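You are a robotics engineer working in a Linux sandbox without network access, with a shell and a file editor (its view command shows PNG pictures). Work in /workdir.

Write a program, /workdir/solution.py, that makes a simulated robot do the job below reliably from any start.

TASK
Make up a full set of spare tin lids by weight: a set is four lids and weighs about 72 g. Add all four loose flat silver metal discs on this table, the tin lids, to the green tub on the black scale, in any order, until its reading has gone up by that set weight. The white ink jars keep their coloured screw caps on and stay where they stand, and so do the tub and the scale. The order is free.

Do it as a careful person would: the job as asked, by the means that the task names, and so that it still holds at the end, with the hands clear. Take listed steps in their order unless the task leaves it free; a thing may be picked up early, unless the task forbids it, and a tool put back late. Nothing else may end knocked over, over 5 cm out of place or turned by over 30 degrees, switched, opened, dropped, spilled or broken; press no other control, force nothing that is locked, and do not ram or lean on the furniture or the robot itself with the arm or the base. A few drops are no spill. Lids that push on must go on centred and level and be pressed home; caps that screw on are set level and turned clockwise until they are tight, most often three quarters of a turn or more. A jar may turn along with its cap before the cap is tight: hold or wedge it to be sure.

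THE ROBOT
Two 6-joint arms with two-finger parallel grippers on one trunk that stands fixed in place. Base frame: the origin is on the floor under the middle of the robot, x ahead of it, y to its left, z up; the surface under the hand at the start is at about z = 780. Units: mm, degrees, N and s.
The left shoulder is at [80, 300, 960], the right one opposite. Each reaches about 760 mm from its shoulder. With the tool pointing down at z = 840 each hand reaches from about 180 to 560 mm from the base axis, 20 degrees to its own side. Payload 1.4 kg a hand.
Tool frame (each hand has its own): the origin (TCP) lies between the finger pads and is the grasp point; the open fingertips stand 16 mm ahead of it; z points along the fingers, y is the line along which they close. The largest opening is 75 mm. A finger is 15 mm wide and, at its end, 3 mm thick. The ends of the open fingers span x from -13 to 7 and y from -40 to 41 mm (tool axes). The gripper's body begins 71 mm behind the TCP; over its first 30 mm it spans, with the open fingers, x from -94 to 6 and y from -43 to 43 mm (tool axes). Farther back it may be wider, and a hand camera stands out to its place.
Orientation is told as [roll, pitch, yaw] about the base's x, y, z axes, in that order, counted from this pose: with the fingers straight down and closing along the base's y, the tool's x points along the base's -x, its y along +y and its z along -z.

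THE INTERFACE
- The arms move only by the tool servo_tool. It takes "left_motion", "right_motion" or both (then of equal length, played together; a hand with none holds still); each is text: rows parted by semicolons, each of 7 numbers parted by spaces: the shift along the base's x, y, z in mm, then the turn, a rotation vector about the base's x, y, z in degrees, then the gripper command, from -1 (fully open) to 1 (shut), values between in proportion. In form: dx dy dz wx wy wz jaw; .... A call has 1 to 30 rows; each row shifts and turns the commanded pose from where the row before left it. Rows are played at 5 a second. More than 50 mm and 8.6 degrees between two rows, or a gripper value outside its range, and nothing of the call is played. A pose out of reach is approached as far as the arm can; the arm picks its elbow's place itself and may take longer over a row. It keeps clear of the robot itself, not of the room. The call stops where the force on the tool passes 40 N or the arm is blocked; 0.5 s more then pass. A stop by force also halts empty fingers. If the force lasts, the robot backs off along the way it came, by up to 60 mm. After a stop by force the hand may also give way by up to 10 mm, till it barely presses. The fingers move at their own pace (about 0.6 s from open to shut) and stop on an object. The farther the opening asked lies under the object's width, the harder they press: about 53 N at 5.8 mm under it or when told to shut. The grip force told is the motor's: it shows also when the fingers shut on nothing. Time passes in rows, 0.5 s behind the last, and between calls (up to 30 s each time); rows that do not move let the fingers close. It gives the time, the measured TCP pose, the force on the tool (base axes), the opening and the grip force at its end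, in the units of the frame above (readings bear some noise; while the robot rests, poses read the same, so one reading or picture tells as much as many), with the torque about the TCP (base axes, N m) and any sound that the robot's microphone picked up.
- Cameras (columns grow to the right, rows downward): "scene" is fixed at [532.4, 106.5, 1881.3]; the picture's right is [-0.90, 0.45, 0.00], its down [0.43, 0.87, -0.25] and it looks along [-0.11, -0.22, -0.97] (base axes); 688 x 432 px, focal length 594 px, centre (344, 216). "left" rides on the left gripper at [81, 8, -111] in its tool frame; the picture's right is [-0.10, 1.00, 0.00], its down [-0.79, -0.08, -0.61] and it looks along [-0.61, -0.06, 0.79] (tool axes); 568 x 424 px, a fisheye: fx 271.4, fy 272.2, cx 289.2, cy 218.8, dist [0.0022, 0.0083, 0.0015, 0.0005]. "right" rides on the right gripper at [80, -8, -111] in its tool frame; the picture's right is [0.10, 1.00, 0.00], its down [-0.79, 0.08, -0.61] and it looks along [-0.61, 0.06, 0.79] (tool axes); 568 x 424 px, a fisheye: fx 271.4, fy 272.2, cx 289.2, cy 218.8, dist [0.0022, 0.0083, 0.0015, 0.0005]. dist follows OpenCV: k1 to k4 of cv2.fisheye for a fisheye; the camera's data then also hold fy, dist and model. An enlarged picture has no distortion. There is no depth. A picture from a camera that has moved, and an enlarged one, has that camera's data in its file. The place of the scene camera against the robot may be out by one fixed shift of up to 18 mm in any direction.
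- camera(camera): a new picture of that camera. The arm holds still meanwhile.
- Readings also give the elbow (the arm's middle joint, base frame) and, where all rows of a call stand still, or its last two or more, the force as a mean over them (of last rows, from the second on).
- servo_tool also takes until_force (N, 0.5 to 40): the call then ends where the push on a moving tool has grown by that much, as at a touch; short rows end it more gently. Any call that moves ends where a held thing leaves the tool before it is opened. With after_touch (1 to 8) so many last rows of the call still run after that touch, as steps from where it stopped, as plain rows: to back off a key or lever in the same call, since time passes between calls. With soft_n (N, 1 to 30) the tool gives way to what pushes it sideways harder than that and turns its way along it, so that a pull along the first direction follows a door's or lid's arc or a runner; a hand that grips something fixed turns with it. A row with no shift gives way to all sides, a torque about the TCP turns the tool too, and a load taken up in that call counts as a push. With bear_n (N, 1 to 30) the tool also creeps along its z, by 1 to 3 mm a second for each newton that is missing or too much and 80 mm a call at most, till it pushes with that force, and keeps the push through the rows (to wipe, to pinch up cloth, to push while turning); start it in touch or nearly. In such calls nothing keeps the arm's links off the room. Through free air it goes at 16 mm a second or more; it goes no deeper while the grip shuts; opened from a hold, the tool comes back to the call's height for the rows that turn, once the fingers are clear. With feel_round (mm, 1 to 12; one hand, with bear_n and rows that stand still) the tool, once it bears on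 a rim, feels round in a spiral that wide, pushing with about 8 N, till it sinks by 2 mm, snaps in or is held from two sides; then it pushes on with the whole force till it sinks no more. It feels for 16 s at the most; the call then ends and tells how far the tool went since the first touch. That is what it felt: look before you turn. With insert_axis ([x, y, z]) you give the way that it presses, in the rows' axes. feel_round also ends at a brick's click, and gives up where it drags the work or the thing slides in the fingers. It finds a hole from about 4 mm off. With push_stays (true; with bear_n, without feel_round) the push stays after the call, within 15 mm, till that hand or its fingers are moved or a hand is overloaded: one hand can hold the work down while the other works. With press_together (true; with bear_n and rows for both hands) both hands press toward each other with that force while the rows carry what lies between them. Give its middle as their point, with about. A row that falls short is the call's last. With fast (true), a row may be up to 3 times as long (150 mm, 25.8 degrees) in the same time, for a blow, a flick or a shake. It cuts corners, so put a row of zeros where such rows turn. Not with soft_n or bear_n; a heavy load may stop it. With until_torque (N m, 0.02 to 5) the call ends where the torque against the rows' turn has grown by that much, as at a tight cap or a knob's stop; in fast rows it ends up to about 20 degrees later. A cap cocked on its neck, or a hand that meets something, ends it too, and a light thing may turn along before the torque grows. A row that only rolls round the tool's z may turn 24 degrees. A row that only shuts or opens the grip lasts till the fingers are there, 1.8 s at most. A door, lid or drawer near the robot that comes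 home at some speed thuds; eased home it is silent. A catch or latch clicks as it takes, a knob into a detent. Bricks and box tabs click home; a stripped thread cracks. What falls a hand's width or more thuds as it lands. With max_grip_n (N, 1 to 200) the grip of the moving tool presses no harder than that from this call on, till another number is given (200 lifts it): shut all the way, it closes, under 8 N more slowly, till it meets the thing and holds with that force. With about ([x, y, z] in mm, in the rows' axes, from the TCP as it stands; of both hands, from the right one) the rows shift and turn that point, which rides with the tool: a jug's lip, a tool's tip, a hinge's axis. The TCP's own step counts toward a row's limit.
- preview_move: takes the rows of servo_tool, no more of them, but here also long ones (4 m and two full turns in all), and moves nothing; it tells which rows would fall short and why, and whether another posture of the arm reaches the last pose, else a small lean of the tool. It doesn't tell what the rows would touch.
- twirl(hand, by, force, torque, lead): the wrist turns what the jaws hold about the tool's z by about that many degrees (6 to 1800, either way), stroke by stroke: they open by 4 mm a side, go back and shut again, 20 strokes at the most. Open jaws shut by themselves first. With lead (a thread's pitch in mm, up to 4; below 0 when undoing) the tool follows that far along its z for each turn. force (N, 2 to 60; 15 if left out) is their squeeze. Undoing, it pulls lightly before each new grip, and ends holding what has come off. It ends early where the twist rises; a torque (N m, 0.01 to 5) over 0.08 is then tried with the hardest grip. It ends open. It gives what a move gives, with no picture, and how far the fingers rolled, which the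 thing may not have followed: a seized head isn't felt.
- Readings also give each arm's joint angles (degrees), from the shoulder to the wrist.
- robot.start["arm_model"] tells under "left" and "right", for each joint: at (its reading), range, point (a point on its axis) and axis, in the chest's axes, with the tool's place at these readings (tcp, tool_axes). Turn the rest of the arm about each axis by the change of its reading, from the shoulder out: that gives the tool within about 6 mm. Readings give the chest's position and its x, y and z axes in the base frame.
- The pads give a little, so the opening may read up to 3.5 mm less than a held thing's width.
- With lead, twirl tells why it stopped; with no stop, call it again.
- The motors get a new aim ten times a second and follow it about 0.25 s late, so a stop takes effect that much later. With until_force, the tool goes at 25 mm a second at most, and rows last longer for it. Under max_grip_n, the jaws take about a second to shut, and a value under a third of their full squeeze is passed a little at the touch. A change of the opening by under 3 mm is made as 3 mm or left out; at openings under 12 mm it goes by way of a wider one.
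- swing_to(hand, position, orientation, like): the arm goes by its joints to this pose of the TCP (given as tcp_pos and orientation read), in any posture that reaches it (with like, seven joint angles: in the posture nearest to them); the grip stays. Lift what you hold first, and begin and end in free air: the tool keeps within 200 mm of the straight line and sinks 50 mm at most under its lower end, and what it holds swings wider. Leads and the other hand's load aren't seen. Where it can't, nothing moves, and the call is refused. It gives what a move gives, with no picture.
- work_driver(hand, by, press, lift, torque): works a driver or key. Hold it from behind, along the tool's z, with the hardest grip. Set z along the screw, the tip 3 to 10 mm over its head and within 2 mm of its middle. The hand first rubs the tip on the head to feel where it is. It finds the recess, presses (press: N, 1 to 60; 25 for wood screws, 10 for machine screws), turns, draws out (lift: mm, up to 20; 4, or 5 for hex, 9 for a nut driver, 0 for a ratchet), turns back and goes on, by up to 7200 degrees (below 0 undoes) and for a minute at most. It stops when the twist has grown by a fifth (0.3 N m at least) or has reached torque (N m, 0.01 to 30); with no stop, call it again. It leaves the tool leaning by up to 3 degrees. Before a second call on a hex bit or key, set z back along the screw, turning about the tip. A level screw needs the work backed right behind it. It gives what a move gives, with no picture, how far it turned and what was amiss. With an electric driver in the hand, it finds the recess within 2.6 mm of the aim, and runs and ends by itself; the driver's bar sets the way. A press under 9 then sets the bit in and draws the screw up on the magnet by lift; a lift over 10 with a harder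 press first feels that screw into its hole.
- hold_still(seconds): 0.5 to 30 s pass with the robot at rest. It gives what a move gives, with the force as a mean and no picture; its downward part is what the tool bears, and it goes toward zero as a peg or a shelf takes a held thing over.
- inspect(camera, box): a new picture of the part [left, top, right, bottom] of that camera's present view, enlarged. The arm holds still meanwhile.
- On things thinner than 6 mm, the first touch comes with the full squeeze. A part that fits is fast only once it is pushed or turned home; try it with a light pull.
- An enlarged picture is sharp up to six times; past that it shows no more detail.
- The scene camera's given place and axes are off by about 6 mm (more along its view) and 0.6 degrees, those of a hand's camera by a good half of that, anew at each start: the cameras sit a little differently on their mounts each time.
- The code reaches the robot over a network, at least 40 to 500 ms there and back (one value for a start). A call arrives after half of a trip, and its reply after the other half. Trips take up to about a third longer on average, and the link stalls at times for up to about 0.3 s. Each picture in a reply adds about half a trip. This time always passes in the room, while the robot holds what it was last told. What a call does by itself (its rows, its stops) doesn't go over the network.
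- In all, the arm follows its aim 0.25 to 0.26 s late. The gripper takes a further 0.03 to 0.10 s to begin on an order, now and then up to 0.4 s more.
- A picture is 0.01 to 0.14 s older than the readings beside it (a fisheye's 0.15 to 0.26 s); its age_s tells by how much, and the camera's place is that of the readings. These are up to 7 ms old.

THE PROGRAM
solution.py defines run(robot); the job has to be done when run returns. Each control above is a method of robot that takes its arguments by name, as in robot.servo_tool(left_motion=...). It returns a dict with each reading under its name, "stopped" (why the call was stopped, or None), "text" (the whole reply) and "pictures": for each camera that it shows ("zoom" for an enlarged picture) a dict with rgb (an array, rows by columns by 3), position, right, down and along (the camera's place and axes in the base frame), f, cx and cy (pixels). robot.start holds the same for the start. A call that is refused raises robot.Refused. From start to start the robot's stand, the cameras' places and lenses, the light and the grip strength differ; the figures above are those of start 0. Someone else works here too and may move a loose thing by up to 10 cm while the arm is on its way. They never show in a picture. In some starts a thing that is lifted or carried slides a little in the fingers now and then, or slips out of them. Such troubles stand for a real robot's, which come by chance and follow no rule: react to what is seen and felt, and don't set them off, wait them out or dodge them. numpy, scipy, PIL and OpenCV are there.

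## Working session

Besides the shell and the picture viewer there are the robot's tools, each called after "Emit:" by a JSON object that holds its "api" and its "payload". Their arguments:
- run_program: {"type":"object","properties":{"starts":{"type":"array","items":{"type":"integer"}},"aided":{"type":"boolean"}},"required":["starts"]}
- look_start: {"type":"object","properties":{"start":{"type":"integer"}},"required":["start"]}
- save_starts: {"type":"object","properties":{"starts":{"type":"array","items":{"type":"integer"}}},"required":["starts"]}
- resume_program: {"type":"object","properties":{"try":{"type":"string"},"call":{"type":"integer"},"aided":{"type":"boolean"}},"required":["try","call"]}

Start 0 reads:
time: 0.0
left_tcp_pos: [397.0, 299.2, 885.9]
left_orientation: [-0.2, 0.0, -0.3]
left_contact_force: [0.4, 0.5, -0.4]
left_wrist_torque: [-0.02, -0.02, 0.01]
left_finger_gap: 74.9
left_grasp_force: 0.1
left_joint angles: [0.0, 26.7, 0.0, 93.1, 60.2, 89.8, -0.3]
left_elbow: [198.0, 300.0, 1196.0]
right_tcp_pos: [398.4, -299.5, 884.4]
right_orientation: [-0.3, -0.3, 0.6]
right_contact_force: [-0.1, 0.1, -0.6]
right_wrist_torque: [-0.02, -0.01, -0.02]
right_finger_gap: 74.9
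right_grasp_force: 0.1
right_joint angles: [0.3, 26.8, 0.0, 93.2, 59.7, 90.3, -0.3]
right_elbow: [198.9, -299.1, 1196.1]
chest position: [0.2, -0.0, 960.0]
chest axes: [[1.0, 0.0, 0.0], [0.0, 1.0, 0.0], [0.0, 0.0, 1.0]]
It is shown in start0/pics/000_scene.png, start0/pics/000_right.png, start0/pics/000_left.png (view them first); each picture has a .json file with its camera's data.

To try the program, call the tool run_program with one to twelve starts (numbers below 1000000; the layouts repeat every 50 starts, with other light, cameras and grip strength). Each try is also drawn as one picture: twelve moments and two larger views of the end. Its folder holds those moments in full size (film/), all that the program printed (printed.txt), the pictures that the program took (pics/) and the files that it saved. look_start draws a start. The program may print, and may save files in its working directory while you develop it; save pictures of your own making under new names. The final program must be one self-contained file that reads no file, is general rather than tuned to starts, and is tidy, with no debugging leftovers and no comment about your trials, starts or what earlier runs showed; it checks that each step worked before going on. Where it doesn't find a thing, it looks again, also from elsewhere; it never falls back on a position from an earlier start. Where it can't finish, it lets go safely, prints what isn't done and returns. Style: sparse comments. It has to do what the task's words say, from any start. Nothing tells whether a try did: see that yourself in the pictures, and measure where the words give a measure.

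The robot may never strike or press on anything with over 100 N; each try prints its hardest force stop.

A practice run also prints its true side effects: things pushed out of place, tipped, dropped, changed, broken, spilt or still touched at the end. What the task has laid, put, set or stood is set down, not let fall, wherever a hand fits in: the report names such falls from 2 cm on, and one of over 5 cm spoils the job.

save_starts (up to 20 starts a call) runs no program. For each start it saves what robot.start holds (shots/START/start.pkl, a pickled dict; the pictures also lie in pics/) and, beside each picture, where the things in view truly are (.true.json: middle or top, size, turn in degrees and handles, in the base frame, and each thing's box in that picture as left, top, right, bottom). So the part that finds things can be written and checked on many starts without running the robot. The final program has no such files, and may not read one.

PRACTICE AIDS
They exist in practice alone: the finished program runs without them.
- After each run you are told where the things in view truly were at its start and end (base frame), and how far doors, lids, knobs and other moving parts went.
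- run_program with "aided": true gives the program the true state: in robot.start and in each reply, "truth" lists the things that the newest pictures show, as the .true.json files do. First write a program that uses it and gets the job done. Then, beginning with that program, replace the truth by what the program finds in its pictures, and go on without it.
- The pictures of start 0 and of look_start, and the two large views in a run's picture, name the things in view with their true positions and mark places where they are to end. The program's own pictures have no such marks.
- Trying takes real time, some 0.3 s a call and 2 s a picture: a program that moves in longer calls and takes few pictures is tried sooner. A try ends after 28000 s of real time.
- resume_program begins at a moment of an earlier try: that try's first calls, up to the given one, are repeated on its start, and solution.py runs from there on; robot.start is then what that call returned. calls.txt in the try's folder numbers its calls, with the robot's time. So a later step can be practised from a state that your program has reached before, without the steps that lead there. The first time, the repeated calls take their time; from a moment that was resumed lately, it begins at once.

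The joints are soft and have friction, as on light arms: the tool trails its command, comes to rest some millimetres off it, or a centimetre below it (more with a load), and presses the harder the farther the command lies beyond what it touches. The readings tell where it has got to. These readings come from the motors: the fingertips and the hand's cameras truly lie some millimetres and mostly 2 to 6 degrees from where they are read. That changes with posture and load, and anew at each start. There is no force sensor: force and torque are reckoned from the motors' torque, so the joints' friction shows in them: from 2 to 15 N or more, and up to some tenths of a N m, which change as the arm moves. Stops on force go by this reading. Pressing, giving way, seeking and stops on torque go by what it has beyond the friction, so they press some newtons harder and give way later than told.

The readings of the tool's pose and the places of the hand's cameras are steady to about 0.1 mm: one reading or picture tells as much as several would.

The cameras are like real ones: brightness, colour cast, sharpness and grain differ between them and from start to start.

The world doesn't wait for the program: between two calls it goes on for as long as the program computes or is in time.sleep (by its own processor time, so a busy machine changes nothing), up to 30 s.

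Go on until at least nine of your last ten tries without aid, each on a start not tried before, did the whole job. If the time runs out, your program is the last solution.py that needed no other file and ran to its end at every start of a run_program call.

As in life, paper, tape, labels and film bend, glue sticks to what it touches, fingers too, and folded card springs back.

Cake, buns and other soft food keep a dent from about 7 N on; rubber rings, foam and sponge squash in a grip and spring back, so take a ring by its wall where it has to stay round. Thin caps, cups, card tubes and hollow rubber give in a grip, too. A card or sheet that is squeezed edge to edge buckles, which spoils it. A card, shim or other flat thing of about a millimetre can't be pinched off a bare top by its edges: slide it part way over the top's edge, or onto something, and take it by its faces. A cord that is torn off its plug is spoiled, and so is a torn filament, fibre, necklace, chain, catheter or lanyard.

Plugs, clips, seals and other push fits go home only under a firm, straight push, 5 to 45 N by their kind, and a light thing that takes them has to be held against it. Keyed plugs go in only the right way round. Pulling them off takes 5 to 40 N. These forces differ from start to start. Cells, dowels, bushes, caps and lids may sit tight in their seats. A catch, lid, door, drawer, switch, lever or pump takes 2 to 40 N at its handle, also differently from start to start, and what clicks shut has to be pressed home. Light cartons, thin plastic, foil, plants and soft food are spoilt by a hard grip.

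```bash
cd /workdir; ls -laR . | head -50; cat start0/pics/*.json; nproc; free -g; python3 -V; pip list 2>/dev/null | head -60
```

```text
.:
total 16
drwxr-xr-x  4 agent agent 4096 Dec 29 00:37 .
drwxr-xr-x 22 root  root  4096 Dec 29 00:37 ..
drwxr-xr-x  2 agent agent 4096 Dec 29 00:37 pics
drwxr-xr-x  3 agent agent 4096 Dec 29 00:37 start0

./pics:
total 8
drwxr-xr-x 2 agent agent 4096 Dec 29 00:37 .
drwxr-xr-x 4 agent agent 4096 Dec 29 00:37 ..

./start0:
total 12
drwxr-xr-x 3 agent agent 4096 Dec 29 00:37 .
drwxr-xr-x 4 agent agent 4096 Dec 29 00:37 ..
drwxr-xr-x 2 agent agent 4096 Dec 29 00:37 pics

./start0/pics:
total 1188
drwxr-xr-x 2 agent agent   4096 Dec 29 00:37 .
drwxr-xr-x 3 agent agent   4096 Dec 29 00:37 ..
-rw-r--r-- 1 agent agent    271 Jan  1  1970 000_left.json
-rw-r--r-- 1 agent agent 346754 Jan  1  1970 000_left.png
-rw-r--r-- 1 agent agent    268 Jan  1  1970 000_right.json
-rw-r--r-- 1 agent agent 369889 Jan  1  1970 000_right.png
-rw-r--r-- 1 agent agent    191 Jan  1  1970 000_scene.json
-rw-r--r-- 1 agent agent 472217 Jan  1  1970 000_scene.png
{"position": [316.7, 308.2, 995.8], "right": [0.1015, 0.9948, -0.0036], "down": [0.7865, -0.0781, 0.6127], "along": [0.6092, -0.065, -0.7903], "f": 271.4, "cx": 289.2, "cy": 218.8, "fy": 272.2, "dist": [0.0022, 0.0083, 0.0015, 0.0005], "model": "fisheye", "age_s": 0.239}{"position": [316.9, -307.0, 994.5], "right": [-0.109, 0.994, -0.0051], "down": [0.7833, 0.0891, 0.6152], "along": [0.612, 0.063, -0.7884], "f": 271.4, "cx": 289.2, "cy": 218.8, "fy": 272.2, "dist": [0.0022, 0.0083, 0.0015, 0.0005], "model": "fisheye", "age_s": 0.159}{"position": [532.4, 106.5, 1881.3], "right": [-0.895, 0.446, 0.0], "down": [0.4322, 0.8673, -0.247], "along": [-0.1102, -0.221, -0.969], "f": 593.5, "cx": 344.0, "cy": 216.0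, "age_s": 0.033}2
               total        used        free      shared  buff/cache   available
Mem:               3           0           3           0           0           3
Swap:              0           0           0
Python 3.13.15
```

View /workdir/start0/pics/000_scene.png

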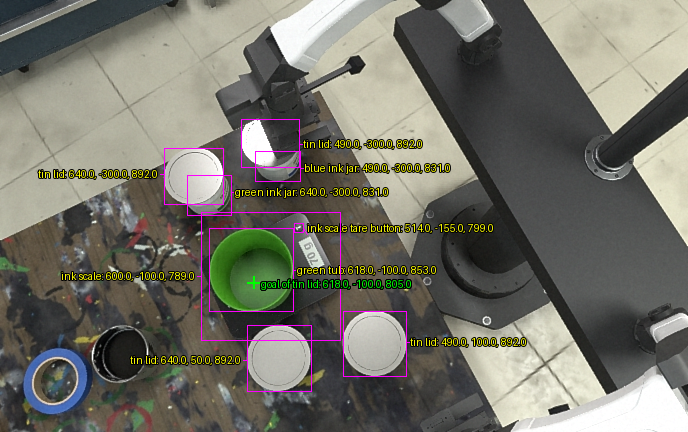

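View /workdir/start0/pics/000_right.png

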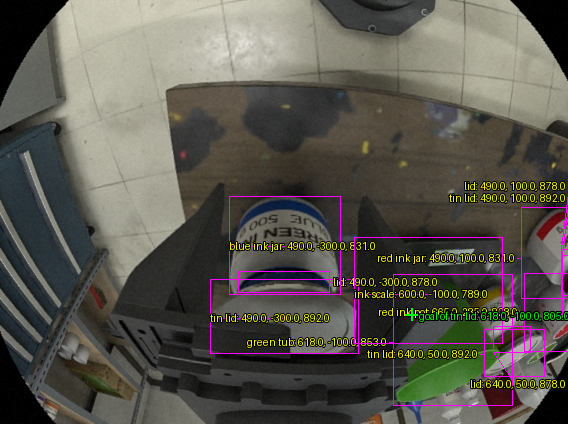

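View /workdir/start0/pics/000_left.png

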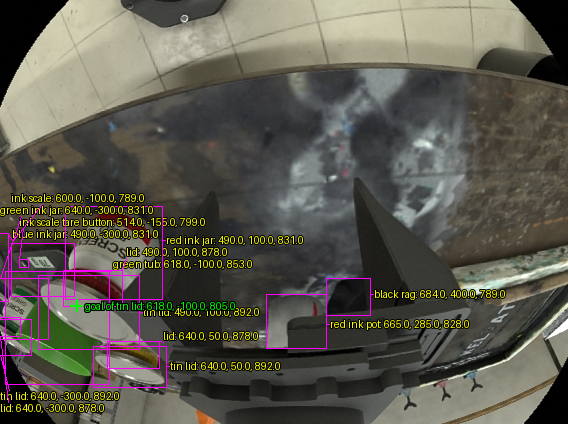

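Emit:
{"api": "save_starts", "payload": {"starts": [0,1,2,3,4,5,6,7,8,9,10,11,12,13,14,15,16,17,18,19]}}

```text
shots/0: start.pkl, pics/000_scene.true.json, pics/000_right.true.json, pics/000_left.true.json
shots/1: start.pkl, pics/000_scene.true.json, pics/000_right.true.json, pics/000_left.true.json
shots/2: start.pkl, pics/000_scene.true.json, pics/000_right.true.json, pics/000_left.true.json
shots/3: start.pkl, pics/000_scene.true.json, pics/000_right.true.json, pics/000_left.true.json
shots/4: start.pkl, pics/000_scene.true.json, pics/000_right.true.json, pics/000_left.true.json
shots/5: start.pkl, pics/000_scene.true.json, pics/000_right.true.json, pics/000_left.true.json
shots/6: start.pkl, pics/000_scene.true.json, pics/000_right.true.json, pics/000_left.true.json
shots/7: start.pkl, pics/000_scene.true.json, pics/000_right.true.json, pics/000_left.true.json
shots/8: start.pkl, pics/000_scene.true.json, pics/000_right.true.json, pics/000_left.true.json
shots/9: start.pkl, pics/000_scene.true.json, pics/000_right.true.json, pics/000_left.true.json
shots/10: start.pkl, pics/000_scene.true.json, pics/000_right.true.json, pics/000_left.true.json
shots/11: start.pkl, pics/000_scene.true.json, pics/000_right.true.json, pics/000_left.true.json
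shots/12: start.pkl, pics/000_scene.true.json, pics/000_right.true.json, pics/000_left.true.json
shots/13: start.pkl, pics/000_scene.true.json, pics/000_right.true.json, pics/000_left.true.json
shots/14: start.pkl, pics/000_scene.true.json, pics/000_right.true.json, pics/000_left.true.json
shots/15: start.pkl, pics/000_scene.true.json, pics/000_right.true.json, pics/000_left.true.json
shots/16: start.pkl, pics/000_scene.true.json, pics/000_right.true.json, pics/000_left.true.json
shots/17: start.pkl, pics/000_scene.true.json, pics/000_right.true.json, pics/000_left.true.json
shots/18: start.pkl, pics/000_scene.true.json, pics/000_right.true.json, pics/000_left.true.json
shots/19: start.pkl, pics/000_scene.true.json, pics/000_right.true.json, pics/000_left.true.json
```

```bash
cd /workdir; ls shots/0 shots/0/pics; cat shots/0/pics/*scene.true.json; python3 -c "
import pickle
d=pickle.load(open('shots/0/start.pkl','rb'))
for k,v in d.items():
    if k!='pictures': print(k,repr(v))
print({k:{a:(b if a!='rgb' else b.shape) for a,b in v.items()} for k,v in d['pictures'].items()})
"
```

```text
shots/0:
pics
start.pkl

shots/0/pics:
000_left.json
000_left.png
000_left.true.json
000_right.json
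000_right.png
000_right.true.json
000_scene.json
000_scene.png
000_scene.true.json
{"time_s": 0.0, "things": [{"name": "tin lid", "centre": [490.0, 100.0, 892.0], "size": [100.0, 100.0, 11.0], "yaw": -90.0, "tilt": 0, "foot_top_z": [886.0, 897.0], "box": [343, 311, 406, 376]}, {"name": "green tub", "centre": [618.0, -100.0, 853.0], "size": [140.0, 136.0, 110.0], "yaw": -90.0, "tilt": 0, "foot_top_z": [798.0, 908.0], "box": [209, 228, 293, 311]}, {"name": "tin lid", "centre": [490.0, -300.0, 892.0], "size": [100.0, 100.0, 11.0], "yaw": -90.0, "tilt": 0, "foot_top_z": [886.0, 897.0], "box": [241, 119, 299, 167]}, {"name": "tin lid", "centre": [640.0, 50.0, 892.0], "size": [100.0, 100.0, 11.0], "yaw": -90.0, "tilt": 0, "foot_top_z": [886.0, 897.0], "box": [247, 325, 311, 391]}, {"name": "tin lid", "centre": [640.0, -300.0, 892.0], "size": [100.0, 100.0, 11.0], "yaw": -90.0, "tilt": 0, "foot_top_z": [886.0, 897.0], "box": [164, 148, 223, 204]}, {"name": "lid", "centre": [490.0, -300.0, 878.0], "size": [74.0, 74.0, 16.0], "yaw": -90.0, "tilt": 0, "foot_top_z": [870.0, 886.0]}, {"name": "blue ink jar", "centre": [490.0, -300.0, 831.0], "size": [88.0, 88.0, 103.0], "yaw": -90.0, "tilt": 0, "foot_top_z": [780.0, 883.0], "box": [255, 151, 300, 181]}, {"name": "ink scale tare button", "centre": [514.0, -155.0, 799.0], "handles": [[514.0, -155.0, 801.0]], "moves": "slides", "axis": [0.0, 0.0, -1.0], "now": -0.0, "shut_open": [0.0, 2.0], "box": [294, 223, 303, 232]}, {"name": "lid", "centre": [490.0, 100.0, 878.0], "size": [74.0, 74.0, 16.0], "yaw": -90.0, "tilt": 0, "foot_top_z": [870.0, 886.0]}, {"name": "red ink jar", "centre": [490.0, 100.0, 831.0], "size": [88.0, 88.0, 103.0], "yaw": -90.0, "tilt": 0, "foot_top_z": [780.0, 883.0]}, {"name": "lid", "centre": [640.0, -300.0, 878.0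], "size": [74.0, 74.0, 16.0], "yaw": -90.0, "tilt": 0, "foot_top_z": [870.0, 886.0]}, {"name": "green ink jar", "centre": [640.0, -300.0, 831.0], "size": [88.0, 88.0, 103.0], "yaw": -90.0, "tilt": 0, "foot_top_z": [780.0, 883.0], "box": [187, 175, 231, 215]}, {"name": "red ink pot", "centre": [665.0, 285.0, 828.0], "size": [87.0, 85.0, 95.0], "yaw": -10.0, "tilt": 0, "foot_top_z": [780.0, 875.0]}, {"name": "ink scale", "centre": [600.0, -100.0, 789.0], "size": [170.0, 220.0, 18.0], "yaw": -90.0, "tilt": 0, "foot_top_z": [780.0, 798.0], "box": [201, 212, 340, 340]}, {"name": "black rag", "centre": [684.0, 400.0, 789.0], "corners": [[756.0, 466.0, 780.0], [602.0, 464.0, 784.0], [604.0, 345.0, 781.0], [750.0, 342.0, 780.0]], "top_z": 807.0, "own_corners": [[615.0, 348.0, 780.0], [750.0, 342.0, 780.0], [756.0, 466.0, 780.0], [602.0, 464.0, 784.0]], "lies_open": 0.74}, {"name": "lid", "centre": [640.0, 50.0, 878.0], "size": [74.0, 74.0, 16.0], "yaw": -90.0, "tilt": 0, "foot_top_z": [870.0, 886.0]}]}stopped None
text 'time: 0.0\nleft_tcp_pos: [397.0, 299.2, 885.9]\nleft_orientation: [-0.2, 0.0, -0.3]\nleft_contact_force: [0.4, 0.5, -0.4]\nleft_wrist_torque: [-0.02, -0.02, 0.01]\nleft_finger_gap: 74.9\nleft_grasp_force: 0.1\nleft_joint angles: [0.0, 26.7, 0.0, 93.1, 60.2, 89.8, -0.3]\nleft_elbow: [198.0, 300.0, 1196.0]\nright_tcp_pos: [398.4, -299.5, 884.4]\nright_orientation: [-0.3, -0.3, 0.6]\nright_contact_force: [-0.1, 0.1, -0.6]\nright_wrist_torque: [-0.02, -0.01, -0.02]\nright_finger_gap: 74.9\nright_grasp_force: 0.1\nright_joint angles: [0.3, 26.8, 0.0, 93.2, 59.7, 90.3, -0.3]\nright_elbow: [198.9, -299.1, 1196.1]\nchest position: [0.2, -0.0, 960.0]\nchest axes: [[1.0, 0.0, 0.0], [0.0, 1.0, 0.0], [0.0, 0.0, 1.0]]'
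time 0.0
left_tcp_pos [397.0, 299.2, 885.9]
left_orientation [-0.2, 0.0, -0.3]
left_contact_force [0.4, 0.5, -0.4]
left_wrist_torque [-0.02, -0.02, 0.01]
left_finger_gap 74.9
left_grasp_force 0.1
left_joint angles [0.0, 26.7, 0.0, 93.1, 60.2, 89.8, -0.3]
left_elbow [198.0, 300.0, 1196.0]
right_tcp_pos [398.4, -299.5, 884.4]
right_orientation [-0.3, -0.3, 0.6]
right_contact_force [-0.1, 0.1, -0.6]
right_wrist_torque [-0.02, -0.01, -0.02]
right_finger_gap 74.9
right_grasp_force 0.1
right_joint angles [0.3, 26.8, 0.0, 93.2, 59.7, 90.3, -0.3]
right_elbow [198.9, -299.1, 1196.1]
chest position [0.2, -0.0, 960.0]
chest axes [[1.0, 0.0, 0.0], [0.0, 1.0, 0.0], [0.0, 0.0, 1.0]]
arm_model {'left': {'at': [0.03, 26.66, 0.0, 93.14, 60.16, 89.76, -0.26], 'range': [[-148.0, 173.0], [-88.0, 118.0], [0.0, 0.0], [2.0, 175.0], [-88.0, 88.0], [2.0, 178.0], [-118.0, 118.0]], 'point': [[60.0, 300.0, -40.9], [80.0, 300.0, 0.0], [80.0, 300.0, 0.0], [198.5, 299.9, 235.9], [440.9, 299.8, 166.3], [480.4, 299.8, 92.3], [441.0, 299.6, 57.0]], 'axis': [[0.0, 0.0, -1.0], [0.0006, 1.0, 0.0], [0.0, 0.0, 0.0], [0.0006, 1.0, 0.0], [0.0006, 1.0, 0.0], [1.0, -0.0006, 0.0008], [-0.0008, 0.0043, 1.0]], 'slides': [False, False, False, False, False, False, False], 'tcp': [397.1, 299.3, -74.1], 'tool_axes': [[-1.0, 0.0051, -0.0009], [0.0051, 1.0, -0.0043], [0.0008, -0.0043, -1.0]]}, 'right': {'at': [0.3, 26.8, 0.0, 93.24, 59.69, 90.31, -0.32], 'range': [[-148.0, 173.0], [-88.0, 118.0], [0.0, 0.0], [2.0, 175.0], [-88.0, 88.0], [2.0, 178.0], [-118.0, 118.0]], 'point': [[60.0, -300.0, -40.9], [80.0, -299.9, 0.0], [80.0, -299.9, 0.0], [199.0, -299.2, 235.6], [441.2, -298.0, 164.9], [481.0, -297.8, 91.1], [441.7, -298.2, 55.6]], 'axis': [[0.0, 0.0, 1.0], [-0.0052, 1.0, 0.0], [0.0, 0.0, 0.0], [-0.0052, 1.0, 0.0], [-0.0052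, 1.0, 0.0], [-1.0, -0.0052, -0.0046], [0.0047, -0.0054, -1.0]], 'slides': [False, False, False, False, False, False, False], 'tcp': [398.3, -299.4, -75.6], 'tool_axes': [[-0.9999, -0.0108, -0.0046], [-0.0108, 0.9999, -0.0054], [0.0047, -0.0054, -1.0]]}}
{'scene': {'position': array([ 532.4,  106.5, 1881.3]), 'right': array([-0.895,  0.446,  0.   ]), 'down': array([ 0.4322,  0.8673, -0.247 ]), 'along': array([-0.1102, -0.221 , -0.969 ]), 'f': 593.5, 'cx': 344.0, 'cy': 216.0, 'age_s': 0.033, 'rgb': (432, 688, 3)}, 'right': {'position': array([ 316.9, -307. ,  994.5]), 'right': array([-0.109 ,  0.994 , -0.0051]), 'down': array([0.7833, 0.0891, 0.6152]), 'along': array([ 0.612 ,  0.063 , -0.7884]), 'f': 271.4, 'cx': 289.2, 'cy': 218.8, 'fy': 272.2, 'dist': array([0.0022, 0.0083, 0.0015, 0.0005]), 'model': 'fisheye', 'age_s': 0.159, 'rgb': (424, 568, 3)}, 'left': {'position': array([316.7, 308.2, 995.8]), 'right': array([ 0.1015,  0.9948, -0.0036]), 'down': array([ 0.7865, -0.0781,  0.6127]), 'along': array([ 0.6092, -0.065 , -0.7903]), 'f': 271.4, 'cx': 289.2, 'cy': 218.8, 'fy': 272.2, 'dist': array([0.0022, 0.0083, 0.0015, 0.0005]), 'model': 'fisheye', 'age_s': 0.239, 'rgb': (424, 568, 3)}}
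```

Emit:
{"api": "save_starts", "payload": {"starts": [20,21,22,23,24,25,26,27,28,29,30,31,32,33,34,35,36,37,38,39]}}

```text
shots/20: start.pkl, pics/000_scene.true.json, pics/000_right.true.json, pics/000_left.true.json
shots/21: start.pkl, pics/000_scene.true.json, pics/000_right.true.json, pics/000_left.true.json
shots/22: start.pkl, pics/000_scene.true.json, pics/000_right.true.json, pics/000_left.true.json
shots/23: start.pkl, pics/000_scene.true.json, pics/000_right.true.json, pics/000_left.true.json
shots/24: start.pkl, pics/000_scene.true.json, pics/000_right.true.json, pics/000_left.true.json
shots/25: start.pkl, pics/000_scene.true.json, pics/000_right.true.json, pics/000_left.true.json
shots/26: start.pkl, pics/000_scene.true.json, pics/000_right.true.json, pics/000_left.true.json
shots/27: start.pkl, pics/000_scene.true.json, pics/000_right.true.json, pics/000_left.true.json
shots/28: start.pkl, pics/000_scene.true.json, pics/000_right.true.json, pics/000_left.true.json
shots/29: start.pkl, pics/000_scene.true.json, pics/000_right.true.json, pics/000_left.true.json
shots/30: start.pkl, pics/000_scene.true.json, pics/000_right.true.json, pics/000_left.true.json
shots/31: start.pkl, pics/000_scene.true.json, pics/000_right.true.json, pics/000_left.true.json
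shots/32: start.pkl, pics/000_scene.true.json, pics/000_right.true.json, pics/000_left.true.json
shots/33: start.pkl, pics/000_scene.true.json, pics/000_right.true.json, pics/000_left.true.json
shots/34: start.pkl, pics/000_scene.true.json, pics/000_right.true.json, pics/000_left.true.json
shots/35: start.pkl, pics/000_scene.true.json, pics/000_right.true.json, pics/000_left.true.json
shots/36: start.pkl, pics/000_scene.true.json, pics/000_right.true.json, pics/000_left.true.json
shots/37: start.pkl, pics/000_scene.true.json, pics/000_right.true.json, pics/000_left.true.json
shots/38: start.pkl, pics/000_scene.true.json, pics/000_right.true.json, pics/000_left.true.json
shots/39: start.pkl, pics/000_scene.true.json, pics/000_right.true.json, pics/000_left.true.json
```

```bash
cd /workdir; cat > lib0.py <<'E'
import json,pickle,glob,numpy as np,cv2
def things(s):
    out=[]
    for c in ('scene','left','right'):
        for t in json.load(open(f'shots/{s}/pics/000_{c}.true.json'))['things']:
            if not any(o['name']==t['name'] and o['centre']==t['centre'] for o in out): out.append(t)
    return out
def start(s): return pickle.load(open(f'shots/{s}/start.pkl','rb'))
E
python3 -c "
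from lib0 import *
for s in range(20):
    d=start(s)
    print('==',s,d['left_tcp_pos'],d['right_tcp_pos'],d['chest position'],d['pictures']['scene']['position'],d['pictures']['scene']['f'],d['pictures']['scene']['rgb'].shape)
    for t in sorted(things(s),key=lambda t:t['name']):
        if t['name'] in('tin lid','green tub','ink scale') : print('  ',t['name'],t['centre'],t.get('size'),t.get('yaw'),t.get('foot_top_z'))
    print('   ',[(t['name'],t['centre'][:2]) for t in things(s) if t['name'] not in ('tin lid','green tub','ink scale','lid')])
"
python3 -c "
from lib0 import *
for k in range(2):
  ims=[cv2.resize(start(s)['pictures']['scene']['rgb'][:,:,::-1],(620,390)) for s in range(k*9,k*9+9)]
  cv2.imwrite(f'm{k}.png',np.vstack([np.hstack(ims[i*3:i*3+3]) for i in range(3)]))
"
```

```text
== 0 [397.0, 299.2, 885.9] [398.4, -299.5, 884.4] [0.2, -0.0, 960.0] [ 532.4  106.5 1881.3] 593.5 (432, 688, 3)
   green tub [618.0, -100.0, 853.0] [140.0, 136.0, 110.0] -90.0 [798.0, 908.0]
   ink scale [600.0, -100.0, 789.0] [170.0, 220.0, 18.0] -90.0 [780.0, 798.0]
   tin lid [490.0, 100.0, 892.0] [100.0, 100.0, 11.0] -90.0 [886.0, 897.0]
   tin lid [490.0, -300.0, 892.0] [100.0, 100.0, 11.0] -90.0 [886.0, 897.0]
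   tin lid [640.0, 50.0, 892.0] [100.0, 100.0, 11.0] -90.0 [886.0, 897.0]
   tin lid [640.0, -300.0, 892.0] [100.0, 100.0, 11.0] -90.0 [886.0, 897.0]
    [('blue ink jar', [490.0, -300.0]), ('ink scale tare button', [514.0, -155.0]), ('red ink jar', [490.0, 100.0]), ('green ink jar', [640.0, -300.0]), ('red ink pot', [665.0, 285.0]), ('black rag', [684.0, 400.0])]
== 1 [396.7, 300.9, 885.2] [306.7, -297.8, 884.3] [-0.0, -0.2, 960.0] [ 249.6  147.2 1859.3] 467.4 (432, 688, 3)
   green tub [568.0, -100.0, 853.0] [140.0, 136.0, 110.0] -90.0 [798.0, 908.0]
   tin lid [440.0, 100.0, 892.0] [100.0, 100.0, 11.0] -90.0 [886.0, 897.0]
   tin lid [440.0, -300.0, 892.0] [100.0, 100.0, 11.0] -90.0 [886.0, 897.0]
   tin lid [590.0, 50.0, 892.0] [100.0, 100.0, 11.0] -90.0 [886.0, 897.0]
   tin lid [590.0, -300.0, 892.0] [100.0, 100.0, 11.0] -90.0 [886.0, 897.0]
    [('blue ink jar', [440.0, -300.0]), ('red ink jar', [440.0, 100.0]), ('ink scale tare button', [464.0, -155.0]), ('red ink pot', [615.0, 285.0]), ('black rag', [634.0, 400.0]), ('green ink jar', [590.0, -300.0]), ('yellow ink jar', [590.0, 50.0])]
== 2 [396.8, 299.7, 886.2] [398.5, -300.4, 885.3] [-0.1, 0.1, 960.1] [ 483.3  -81.7 1833. ] 456.7 (432, 688, 3)
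   green tub [568.0, 0.0, 853.0] [140.0, 136.0, 110.0] -90.0 [798.0, 908.0]
   tin lid [440.0, 200.0, 892.0] [100.0, 100.0, 11.0] -90.0 [886.0, 897.0]
   tin lid [440.0, -200.0, 892.0] [100.0, 100.0, 11.0] -90.0 [886.0, 897.0]
   tin lid [590.0, 150.0, 892.0] [100.0, 100.0, 11.0] -90.0 [886.0, 897.0]
   tin lid [590.0, -200.0, 892.0] [100.0, 100.0, 11.0] -90.0 [886.0, 897.0]
    [('red ink jar', [440.0, 200.0]), ('blue ink jar', [440.0, -200.0]), ('green ink jar', [590.0, -200.0]), ('red ink pot', [615.0, 385.0]), ('yellow ink jar', [590.0, 150.0]), ('ink scale tare button', [464.0, -55.0]), ('black rag', [634.0, 500.0])]
== 3 [397.4, 302.8, 886.9] [397.7, -302.5, 885.7] [0.1, -0.1, 960.0] [ 635.4  218.1 1828.2] 584.0 (432, 688, 3)
   green tub [618.0, -50.0, 853.0] [140.0, 136.0, 110.0] -90.0 [798.0, 908.0]
   tin lid [490.0, 150.0, 892.0] [100.0, 100.0, 11.0] -90.0 [886.0, 897.0]
   tin lid [490.0, -250.0, 892.0] [100.0, 100.0, 11.0] -90.0 [886.0, 897.0]
   tin lid [640.0, 100.0, 892.0] [100.0, 100.0, 11.0] -90.0 [886.0, 897.0]
   tin lid [640.0, -250.0, 892.0] [100.0, 100.0, 11.0] -90.0 [886.0, 897.0]
    [('blue ink jar', [490.0, -250.0]), ('red ink jar', [490.0, 150.0]), ('ink scale tare button', [514.0, -105.0]), ('green ink jar', [640.0, -250.0]), ('red ink pot', [665.0, 335.0]), ('yellow ink jar', [640.0, 100.0]), ('black rag', [684.0, 450.0])]
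== 4 [396.9, 302.8, 884.8] [305.2, -300.3, 883.8] [0.0, 0.0, 960.0] [ 560.6  -48.3 1863.1] 593.5 (432, 688, 3)
   green tub [568.0, -50.0, 853.0] [140.0, 136.0, 110.0] -90.0 [798.0, 908.0]
   tin lid [440.0, 150.0, 892.0] [100.0, 100.0, 11.0] -90.0 [886.0, 897.0]
   tin lid [440.0, -250.0, 892.0] [100.0, 100.0, 11.0] -90.0 [886.0, 897.0]
   tin lid [590.0, 100.0, 892.0] [100.0, 100.0, 11.0] -90.0 [886.0, 897.0]
   tin lid [590.0, -250.0, 892.0] [100.0, 100.0, 11.0] -90.0 [886.0, 897.0]
    [('blue ink jar', [440.0, -250.0]), ('red ink jar', [440.0, 150.0]), ('red ink pot', [615.0, 335.0]), ('ink scale tare button', [464.0, -105.0]), ('yellow ink jar', [590.0, 100.0]), ('black rag', [634.0, 450.0]), ('green ink jar', [590.0, -250.0])]
== 5 [397.3, 302.1, 885.7] [397.2, -299.9, 884.4] [-0.0, 0.2, 959.8] [ 696.1   37.4 1861.2] 587.1 (432, 688, 3)
   green tub [618.0, -100.0, 853.0] [140.0, 136.0, 110.0] -90.0 [798.0, 908.0]
   ink scale [600.0, -100.0, 789.0] [170.0, 220.0, 18.0] -90.0 [780.0, 798.0]
   tin lid [490.0, 100.0, 892.0] [100.0, 100.0, 11.0] -90.0 [886.0, 897.0]
   tin lid [490.0, -300.0, 892.0] [100.0, 100.0, 11.0] -90.0 [886.0, 897.0]
   tin lid [640.0, 50.0, 892.0] [100.0, 100.0, 11.0] -90.0 [886.0, 897.0]
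   tin lid [640.0, -300.0, 892.0] [100.0, 100.0, 11.0] -90.0 [886.0, 897.0]
    [('blue ink jar', [490.0, -300.0]), ('ink scale tare button', [514.0, -155.0]), ('red ink jar', [490.0, 100.0]), ('green ink jar', [640.0, -300.0]), ('red ink pot', [665.0, 285.0]), ('black rag', [684.0, 400.0])]
== 6 [397.9, 301.5, 887.2] [307.7, -300.2, 884.8] [0.0, 0.0, 960.2] [ 357.7   51.2 2240.5] 593.5 (432, 688, 3)
   green tub [568.0, -100.0, 853.0] [140.0, 136.0, 110.0] -90.0 [798.0, 908.0]
   tin lid [440.0, 100.0, 892.0] [100.0, 100.0, 11.0] -90.0 [886.0, 897.0]
   tin lid [440.0, -300.0, 892.0] [100.0, 100.0, 11.0] -90.0 [886.0, 897.0]
   tin lid [590.0, 50.0, 892.0] [100.0, 100.0, 11.0] -90.0 [886.0, 897.0]
   tin lid [590.0, -300.0, 892.0] [100.0, 100.0, 11.0] -90.0 [886.0, 897.0]
    [('blue ink jar', [440.0, -300.0]), ('red ink jar', [440.0, 100.0]), ('red ink pot', [615.0, 285.0]), ('ink scale tare button', [464.0, -155.0]), ('black rag', [634.0, 400.0]), ('green ink jar', [590.0, -300.0]), ('yellow ink jar', [590.0, 50.0])]
== 7 [395.8, 300.2, 885.3] [397.6, -302.1, 885.0] [0.0, -0.1, 959.9] [ 154.8 -145.7 1782.4] 501.4 (432, 688, 3)
   green tub [568.0, 0.0, 853.0] [140.0, 136.0, 110.0] -90.0 [798.0, 908.0]
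   tin lid [440.0, 200.0, 892.0] [100.0, 100.0, 11.0] -90.0 [886.0, 897.0]
   tin lid [440.0, -200.0, 892.0] [100.0, 100.0, 11.0] -90.0 [886.0, 897.0]
   tin lid [590.0, 150.0, 892.0] [100.0, 100.0, 11.0] -90.0 [886.0, 897.0]
   tin lid [590.0, -200.0, 892.0] [100.0, 100.0, 11.0] -90.0 [886.0, 897.0]
    [('blue ink jar', [440.0, -200.0]), ('red ink jar', [440.0, 200.0]), ('green ink jar', [590.0, -200.0]), ('red ink pot', [615.0, 385.0]), ('yellow ink jar', [590.0, 150.0]), ('ink scale tare button', [464.0, -55.0]), ('black rag', [634.0, 500.0])]
== 8 [396.9, 300.2, 885.4] [398.0, -302.6, 884.1] [-0.0, -0.2, 960.0] [ 315.2   69.5 1858.8] 463.5 (432, 688, 3)
   green tub [618.0, -50.0, 853.0] [140.0, 136.0, 110.0] -90.0 [798.0, 908.0]
   ink scale [600.0, -50.0, 789.0] [170.0, 220.0, 18.0] -90.0 [780.0, 798.0]
   tin lid [490.0, 150.0, 892.0] [100.0, 100.0, 11.0] -90.0 [886.0, 897.0]
   tin lid [490.0, -250.0, 892.0] [100.0, 100.0, 11.0] -90.0 [886.0, 897.0]
   tin lid [640.0, 100.0, 892.0] [100.0, 100.0, 11.0] -90.0 [886.0, 897.0]
   tin lid [640.0, -250.0, 892.0] [100.0, 100.0, 11.0] -90.0 [886.0, 897.0]
    [('blue ink jar', [490.0, -250.0]), ('red ink jar', [490.0, 150.0]), ('ink scale tare button', [514.0, -105.0]), ('green ink jar', [640.0, -250.0]), ('red ink pot', [665.0, 335.0]), ('yellow ink jar', [640.0, 100.0])]
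== 9 [394.0, 297.7, 889.9] [305.6, -298.4, 884.5] [-0.1, 0.1, 960.0] [ 391.4  333.9 1803.4] 593.5 (432, 688, 3)
   green tub [568.0, -50.0, 853.0] [140.0, 136.0, 110.0] -90.0 [798.0, 908.0]
   tin lid [440.0, 150.0, 892.0] [100.0, 100.0, 11.0] -90.0 [886.0, 897.0]
   tin lid [440.0, -250.0, 892.0] [100.0, 100.0, 11.0] -90.0 [886.0, 897.0]
   tin lid [590.0, 100.0, 892.0] [100.0, 100.0, 11.0] -90.0 [886.0, 897.0]
   tin lid [590.0, -250.0, 892.0] [100.0, 100.0, 11.0] -90.0 [886.0, 897.0]
    [('blue ink jar', [440.0, -250.0]), ('red ink jar', [440.0, 150.0]), ('red ink pot', [615.0, 335.0]), ('ink scale tare button', [464.0, -105.0]), ('yellow ink jar', [590.0, 100.0]), ('green ink jar', [590.0, -250.0]), ('black rag', [634.0, 450.0])]
== 10 [393.3, 300.7, 888.7] [398.1, -300.7, 884.4] [0.1, 0.1, 960.0] [ 707.3  318.7 2169.2] 593.5 (432, 688, 3)
   green tub [618.0, -100.0, 853.0] [140.0, 136.0, 110.0] -90.0 [798.0, 908.0]
   ink scale [600.0, -100.0, 789.0] [170.0, 220.0, 18.0] -90.0 [780.0, 798.0]
   tin lid [490.0, 100.0, 892.0] [100.0, 100.0, 11.0] -90.0 [886.0, 897.0]
   tin lid [490.0, -300.0, 892.0] [100.0, 100.0, 11.0] -90.0 [886.0, 897.0]
   tin lid [640.0, 50.0, 892.0] [100.0, 100.0, 11.0] -90.0 [886.0, 897.0]
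   tin lid [640.0, -300.0, 892.0] [100.0, 100.0, 11.0] -90.0 [886.0, 897.0]
    [('blue ink jar', [490.0, -300.0]), ('ink scale tare button', [514.0, -155.0]), ('red ink jar', [490.0, 100.0]), ('green ink jar', [640.0, -300.0]), ('red ink pot', [665.0, 285.0]), ('black rag', [684.0, 400.0])]
== 11 [396.6, 298.4, 885.6] [306.3, -299.6, 884.3] [0.1, -0.1, 960.1] [ 573.7  215.9 1842.7] 593.5 (432, 688, 3)
   green tub [568.0, -100.0, 853.0] [140.0, 136.0, 110.0] -90.0 [798.0, 908.0]
   tin lid [440.0, 100.0, 892.0] [100.0, 100.0, 11.0] -90.0 [886.0, 897.0]
   tin lid [440.0, -300.0, 892.0] [100.0, 100.0, 11.0] -90.0 [886.0, 897.0]
   tin lid [590.0, 50.0, 892.0] [100.0, 100.0, 11.0] -90.0 [886.0, 897.0]
   tin lid [590.0, -300.0, 892.0] [100.0, 100.0, 11.0] -90.0 [886.0, 897.0]
    [('blue ink jar', [440.0, -300.0]), ('red ink jar', [440.0, 100.0]), ('red ink pot', [615.0, 285.0]), ('ink scale tare button', [464.0, -155.0]), ('black rag', [634.0, 400.0]), ('green ink jar', [590.0, -300.0]), ('yellow ink jar', [590.0, 50.0])]
== 12 [397.8, 299.8, 886.5] [399.3, -302.7, 885.5] [0.0, -0.2, 960.0] [ 350.4   64.7 1834.1] 465.0 (432, 688, 3)
   green tub [568.0, 0.0, 853.0] [140.0, 136.0, 110.0] -90.0 [798.0, 908.0]
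   tin lid [440.0, 200.0, 892.0] [100.0, 100.0, 11.0] -90.0 [886.0, 897.0]
   tin lid [440.0, -200.0, 892.0] [100.0, 100.0, 11.0] -90.0 [886.0, 897.0]
   tin lid [590.0, 150.0, 892.0] [100.0, 100.0, 11.0] -90.0 [886.0, 897.0]
   tin lid [590.0, -200.0, 892.0] [100.0, 100.0, 11.0] -90.0 [886.0, 897.0]
    [('red ink jar', [440.0, 200.0]), ('blue ink jar', [440.0, -200.0]), ('green ink jar', [590.0, -200.0]), ('red ink pot', [615.0, 385.0]), ('yellow ink jar', [590.0, 150.0]), ('ink scale tare button', [464.0, -55.0]), ('black rag', [634.0, 500.0])]
== 13 [396.3, 297.7, 887.6] [394.9, -302.6, 884.1] [-0.1, 0.1, 959.8] [ 489.1  184.9 1851.9] 593.5 (432, 688, 3)
   green tub [618.0, -50.0, 853.0] [140.0, 136.0, 110.0] -90.0 [798.0, 908.0]
   ink scale [600.0, -50.0, 789.0] [170.0, 220.0, 18.0] -90.0 [780.0, 798.0]
   tin lid [490.0, 150.0, 892.0] [100.0, 100.0, 11.0] -90.0 [886.0, 897.0]
   tin lid [490.0, -250.0, 892.0] [100.0, 100.0, 11.0] -90.0 [886.0, 897.0]
   tin lid [640.0, 100.0, 892.0] [100.0, 100.0, 11.0] -90.0 [886.0, 897.0]
   tin lid [640.0, -250.0, 892.0] [100.0, 100.0, 11.0] -90.0 [886.0, 897.0]
    [('blue ink jar', [490.0, -250.0]), ('red ink jar', [490.0, 150.0]), ('ink scale tare button', [514.0, -105.0]), ('green ink jar', [640.0, -250.0]), ('red ink pot', [665.0, 335.0]), ('yellow ink jar', [640.0, 100.0])]
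== 14 [399.8, 300.1, 889.0] [303.0, -299.9, 884.3] [0.0, 0.1, 960.0] [ 631.8  136.6 1835.7] 569.5 (432, 688, 3)
   green tub [568.0, -50.0, 853.0] [140.0, 136.0, 110.0] -90.0 [798.0, 908.0]
   tin lid [440.0, 150.0, 892.0] [100.0, 100.0, 11.0] -90.0 [886.0, 897.0]
   tin lid [440.0, -250.0, 892.0] [100.0, 100.0, 11.0] -90.0 [886.0, 897.0]
   tin lid [590.0, 100.0, 892.0] [100.0, 100.0, 11.0] -90.0 [886.0, 897.0]
   tin lid [590.0, -250.0, 892.0] [100.0, 100.0, 11.0] -90.0 [886.0, 897.0]
    [('blue ink jar', [440.0, -250.0]), ('red ink jar', [440.0, 150.0]), ('red ink pot', [615.0, 335.0]), ('ink scale tare button', [464.0, -105.0]), ('yellow ink jar', [590.0, 100.0]), ('black rag', [634.0, 450.0]), ('green ink jar', [590.0, -250.0])]
== 15 [393.7, 300.7, 886.9] [399.4, -300.9, 884.7] [-0.0, 0.1, 960.1] [ 643.5   34.9 1874.4] 589.7 (432, 688, 3)
   green tub [618.0, -100.0, 853.0] [140.0, 136.0, 110.0] -90.0 [798.0, 908.0]
   ink scale [600.0, -100.0, 789.0] [170.0, 220.0, 18.0] -90.0 [780.0, 798.0]
   tin lid [490.0, 100.0, 892.0] [100.0, 100.0, 11.0] -90.0 [886.0, 897.0]
   tin lid [490.0, -300.0, 892.0] [100.0, 100.0, 11.0] -90.0 [886.0, 897.0]
   tin lid [640.0, 50.0, 892.0] [100.0, 100.0, 11.0] -90.0 [886.0, 897.0]
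   tin lid [640.0, -300.0, 892.0] [100.0, 100.0, 11.0] -90.0 [886.0, 897.0]
    [('blue ink jar', [490.0, -300.0]), ('ink scale tare button', [514.0, -155.0]), ('red ink jar', [490.0, 100.0]), ('green ink jar', [640.0, -300.0]), ('red ink pot', [665.0, 285.0]), ('black rag', [684.0, 400.0])]
== 16 [396.4, 297.1, 884.4] [304.8, -298.0, 884.3] [0.0, -0.2, 960.1] [ 253.4  196.2 1846.1] 499.0 (432, 688, 3)
   green tub [568.0, -100.0, 853.0] [140.0, 136.0, 110.0] -90.0 [798.0, 908.0]
   tin lid [440.0, 100.0, 892.0] [100.0, 100.0, 11.0] -90.0 [886.0, 897.0]
   tin lid [440.0, -300.0, 892.0] [100.0, 100.0, 11.0] -90.0 [886.0, 897.0]
   tin lid [590.0, 50.0, 892.0] [100.0, 100.0, 11.0] -90.0 [886.0, 897.0]
   tin lid [590.0, -300.0, 892.0] [100.0, 100.0, 11.0] -90.0 [886.0, 897.0]
    [('blue ink jar', [440.0, -300.0]), ('red ink jar', [440.0, 100.0]), ('red ink pot', [615.0, 285.0]), ('ink scale tare button', [464.0, -155.0]), ('black rag', [634.0, 400.0]), ('green ink jar', [590.0, -300.0]), ('yellow ink jar', [590.0, 50.0])]
== 17 [397.1, 302.7, 886.6] [398.2, -303.0, 885.6] [-0.0, 0.1, 960.0] [ 234.5  216.2 1788.9] 470.5 (432, 688, 3)
   green tub [568.0, 0.0, 853.0] [140.0, 136.0, 110.0] -90.0 [798.0, 908.0]
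   tin lid [440.0, 200.0, 892.0] [100.0, 100.0, 11.0] -90.0 [886.0, 897.0]
   tin lid [440.0, -200.0, 892.0] [100.0, 100.0, 11.0] -90.0 [886.0, 897.0]
   tin lid [590.0, 150.0, 892.0] [100.0, 100.0, 11.0] -90.0 [886.0, 897.0]
   tin lid [590.0, -200.0, 892.0] [100.0, 100.0, 11.0] -90.0 [886.0, 897.0]
    [('blue ink jar', [440.0, -200.0]), ('red ink jar', [440.0, 200.0]), ('green ink jar', [590.0, -200.0]), ('red ink pot', [615.0, 385.0]), ('yellow ink jar', [590.0, 150.0]), ('ink scale tare button', [464.0, -55.0]), ('black rag', [634.0, 500.0])]
== 18 [397.6, 301.1, 885.5] [398.2, -299.7, 884.3] [0.0, -0.0, 960.0] [ 603.8  266.8 1820.5] 593.5 (432, 688, 3)
   green tub [618.0, -50.0, 853.0] [140.0, 136.0, 110.0] -90.0 [798.0, 908.0]
   ink scale [600.0, -50.0, 789.0] [170.0, 220.0, 18.0] -90.0 [780.0, 798.0]
   tin lid [490.0, 150.0, 892.0] [100.0, 100.0, 11.0] -90.0 [886.0, 897.0]
   tin lid [490.0, -250.0, 892.0] [100.0, 100.0, 11.0] -90.0 [886.0, 897.0]
   tin lid [640.0, 100.0, 892.0] [100.0, 100.0, 11.0] -90.0 [886.0, 897.0]
   tin lid [640.0, -250.0, 892.0] [100.0, 100.0, 11.0] -90.0 [886.0, 897.0]
    [('blue ink jar', [490.0, -250.0]), ('red ink jar', [490.0, 150.0]), ('ink scale tare button', [514.0, -105.0]), ('green ink jar', [640.0, -250.0]), ('red ink pot', [665.0, 335.0]), ('yellow ink jar', [640.0, 100.0])]
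== 19 [397.0, 299.7, 884.7] [306.5, -298.9, 884.2] [0.1, 0.0, 960.2] [ 235.2  117.8 1847.4] 468.8 (432, 688, 3)
   green tub [568.0, -50.0, 853.0] [140.0, 136.0, 110.0] -90.0 [798.0, 908.0]
   tin lid [440.0, 150.0, 892.0] [100.0, 100.0, 11.0] -90.0 [886.0, 897.0]
   tin lid [440.0, -250.0, 892.0] [100.0, 100.0, 11.0] -90.0 [886.0, 897.0]
   tin lid [590.0, 100.0, 892.0] [100.0, 100.0, 11.0] -90.0 [886.0, 897.0]
   tin lid [590.0, -250.0, 892.0] [100.0, 100.0, 11.0] -90.0 [886.0, 897.0]
    [('blue ink jar', [440.0, -250.0]), ('red ink jar', [440.0, 150.0]), ('red ink pot', [615.0, 335.0]), ('ink scale tare button', [464.0, -105.0]), ('yellow ink jar', [590.0, 100.0]), ('green ink jar', [590.0, -250.0]), ('black rag', [634.0, 450.0])]
```

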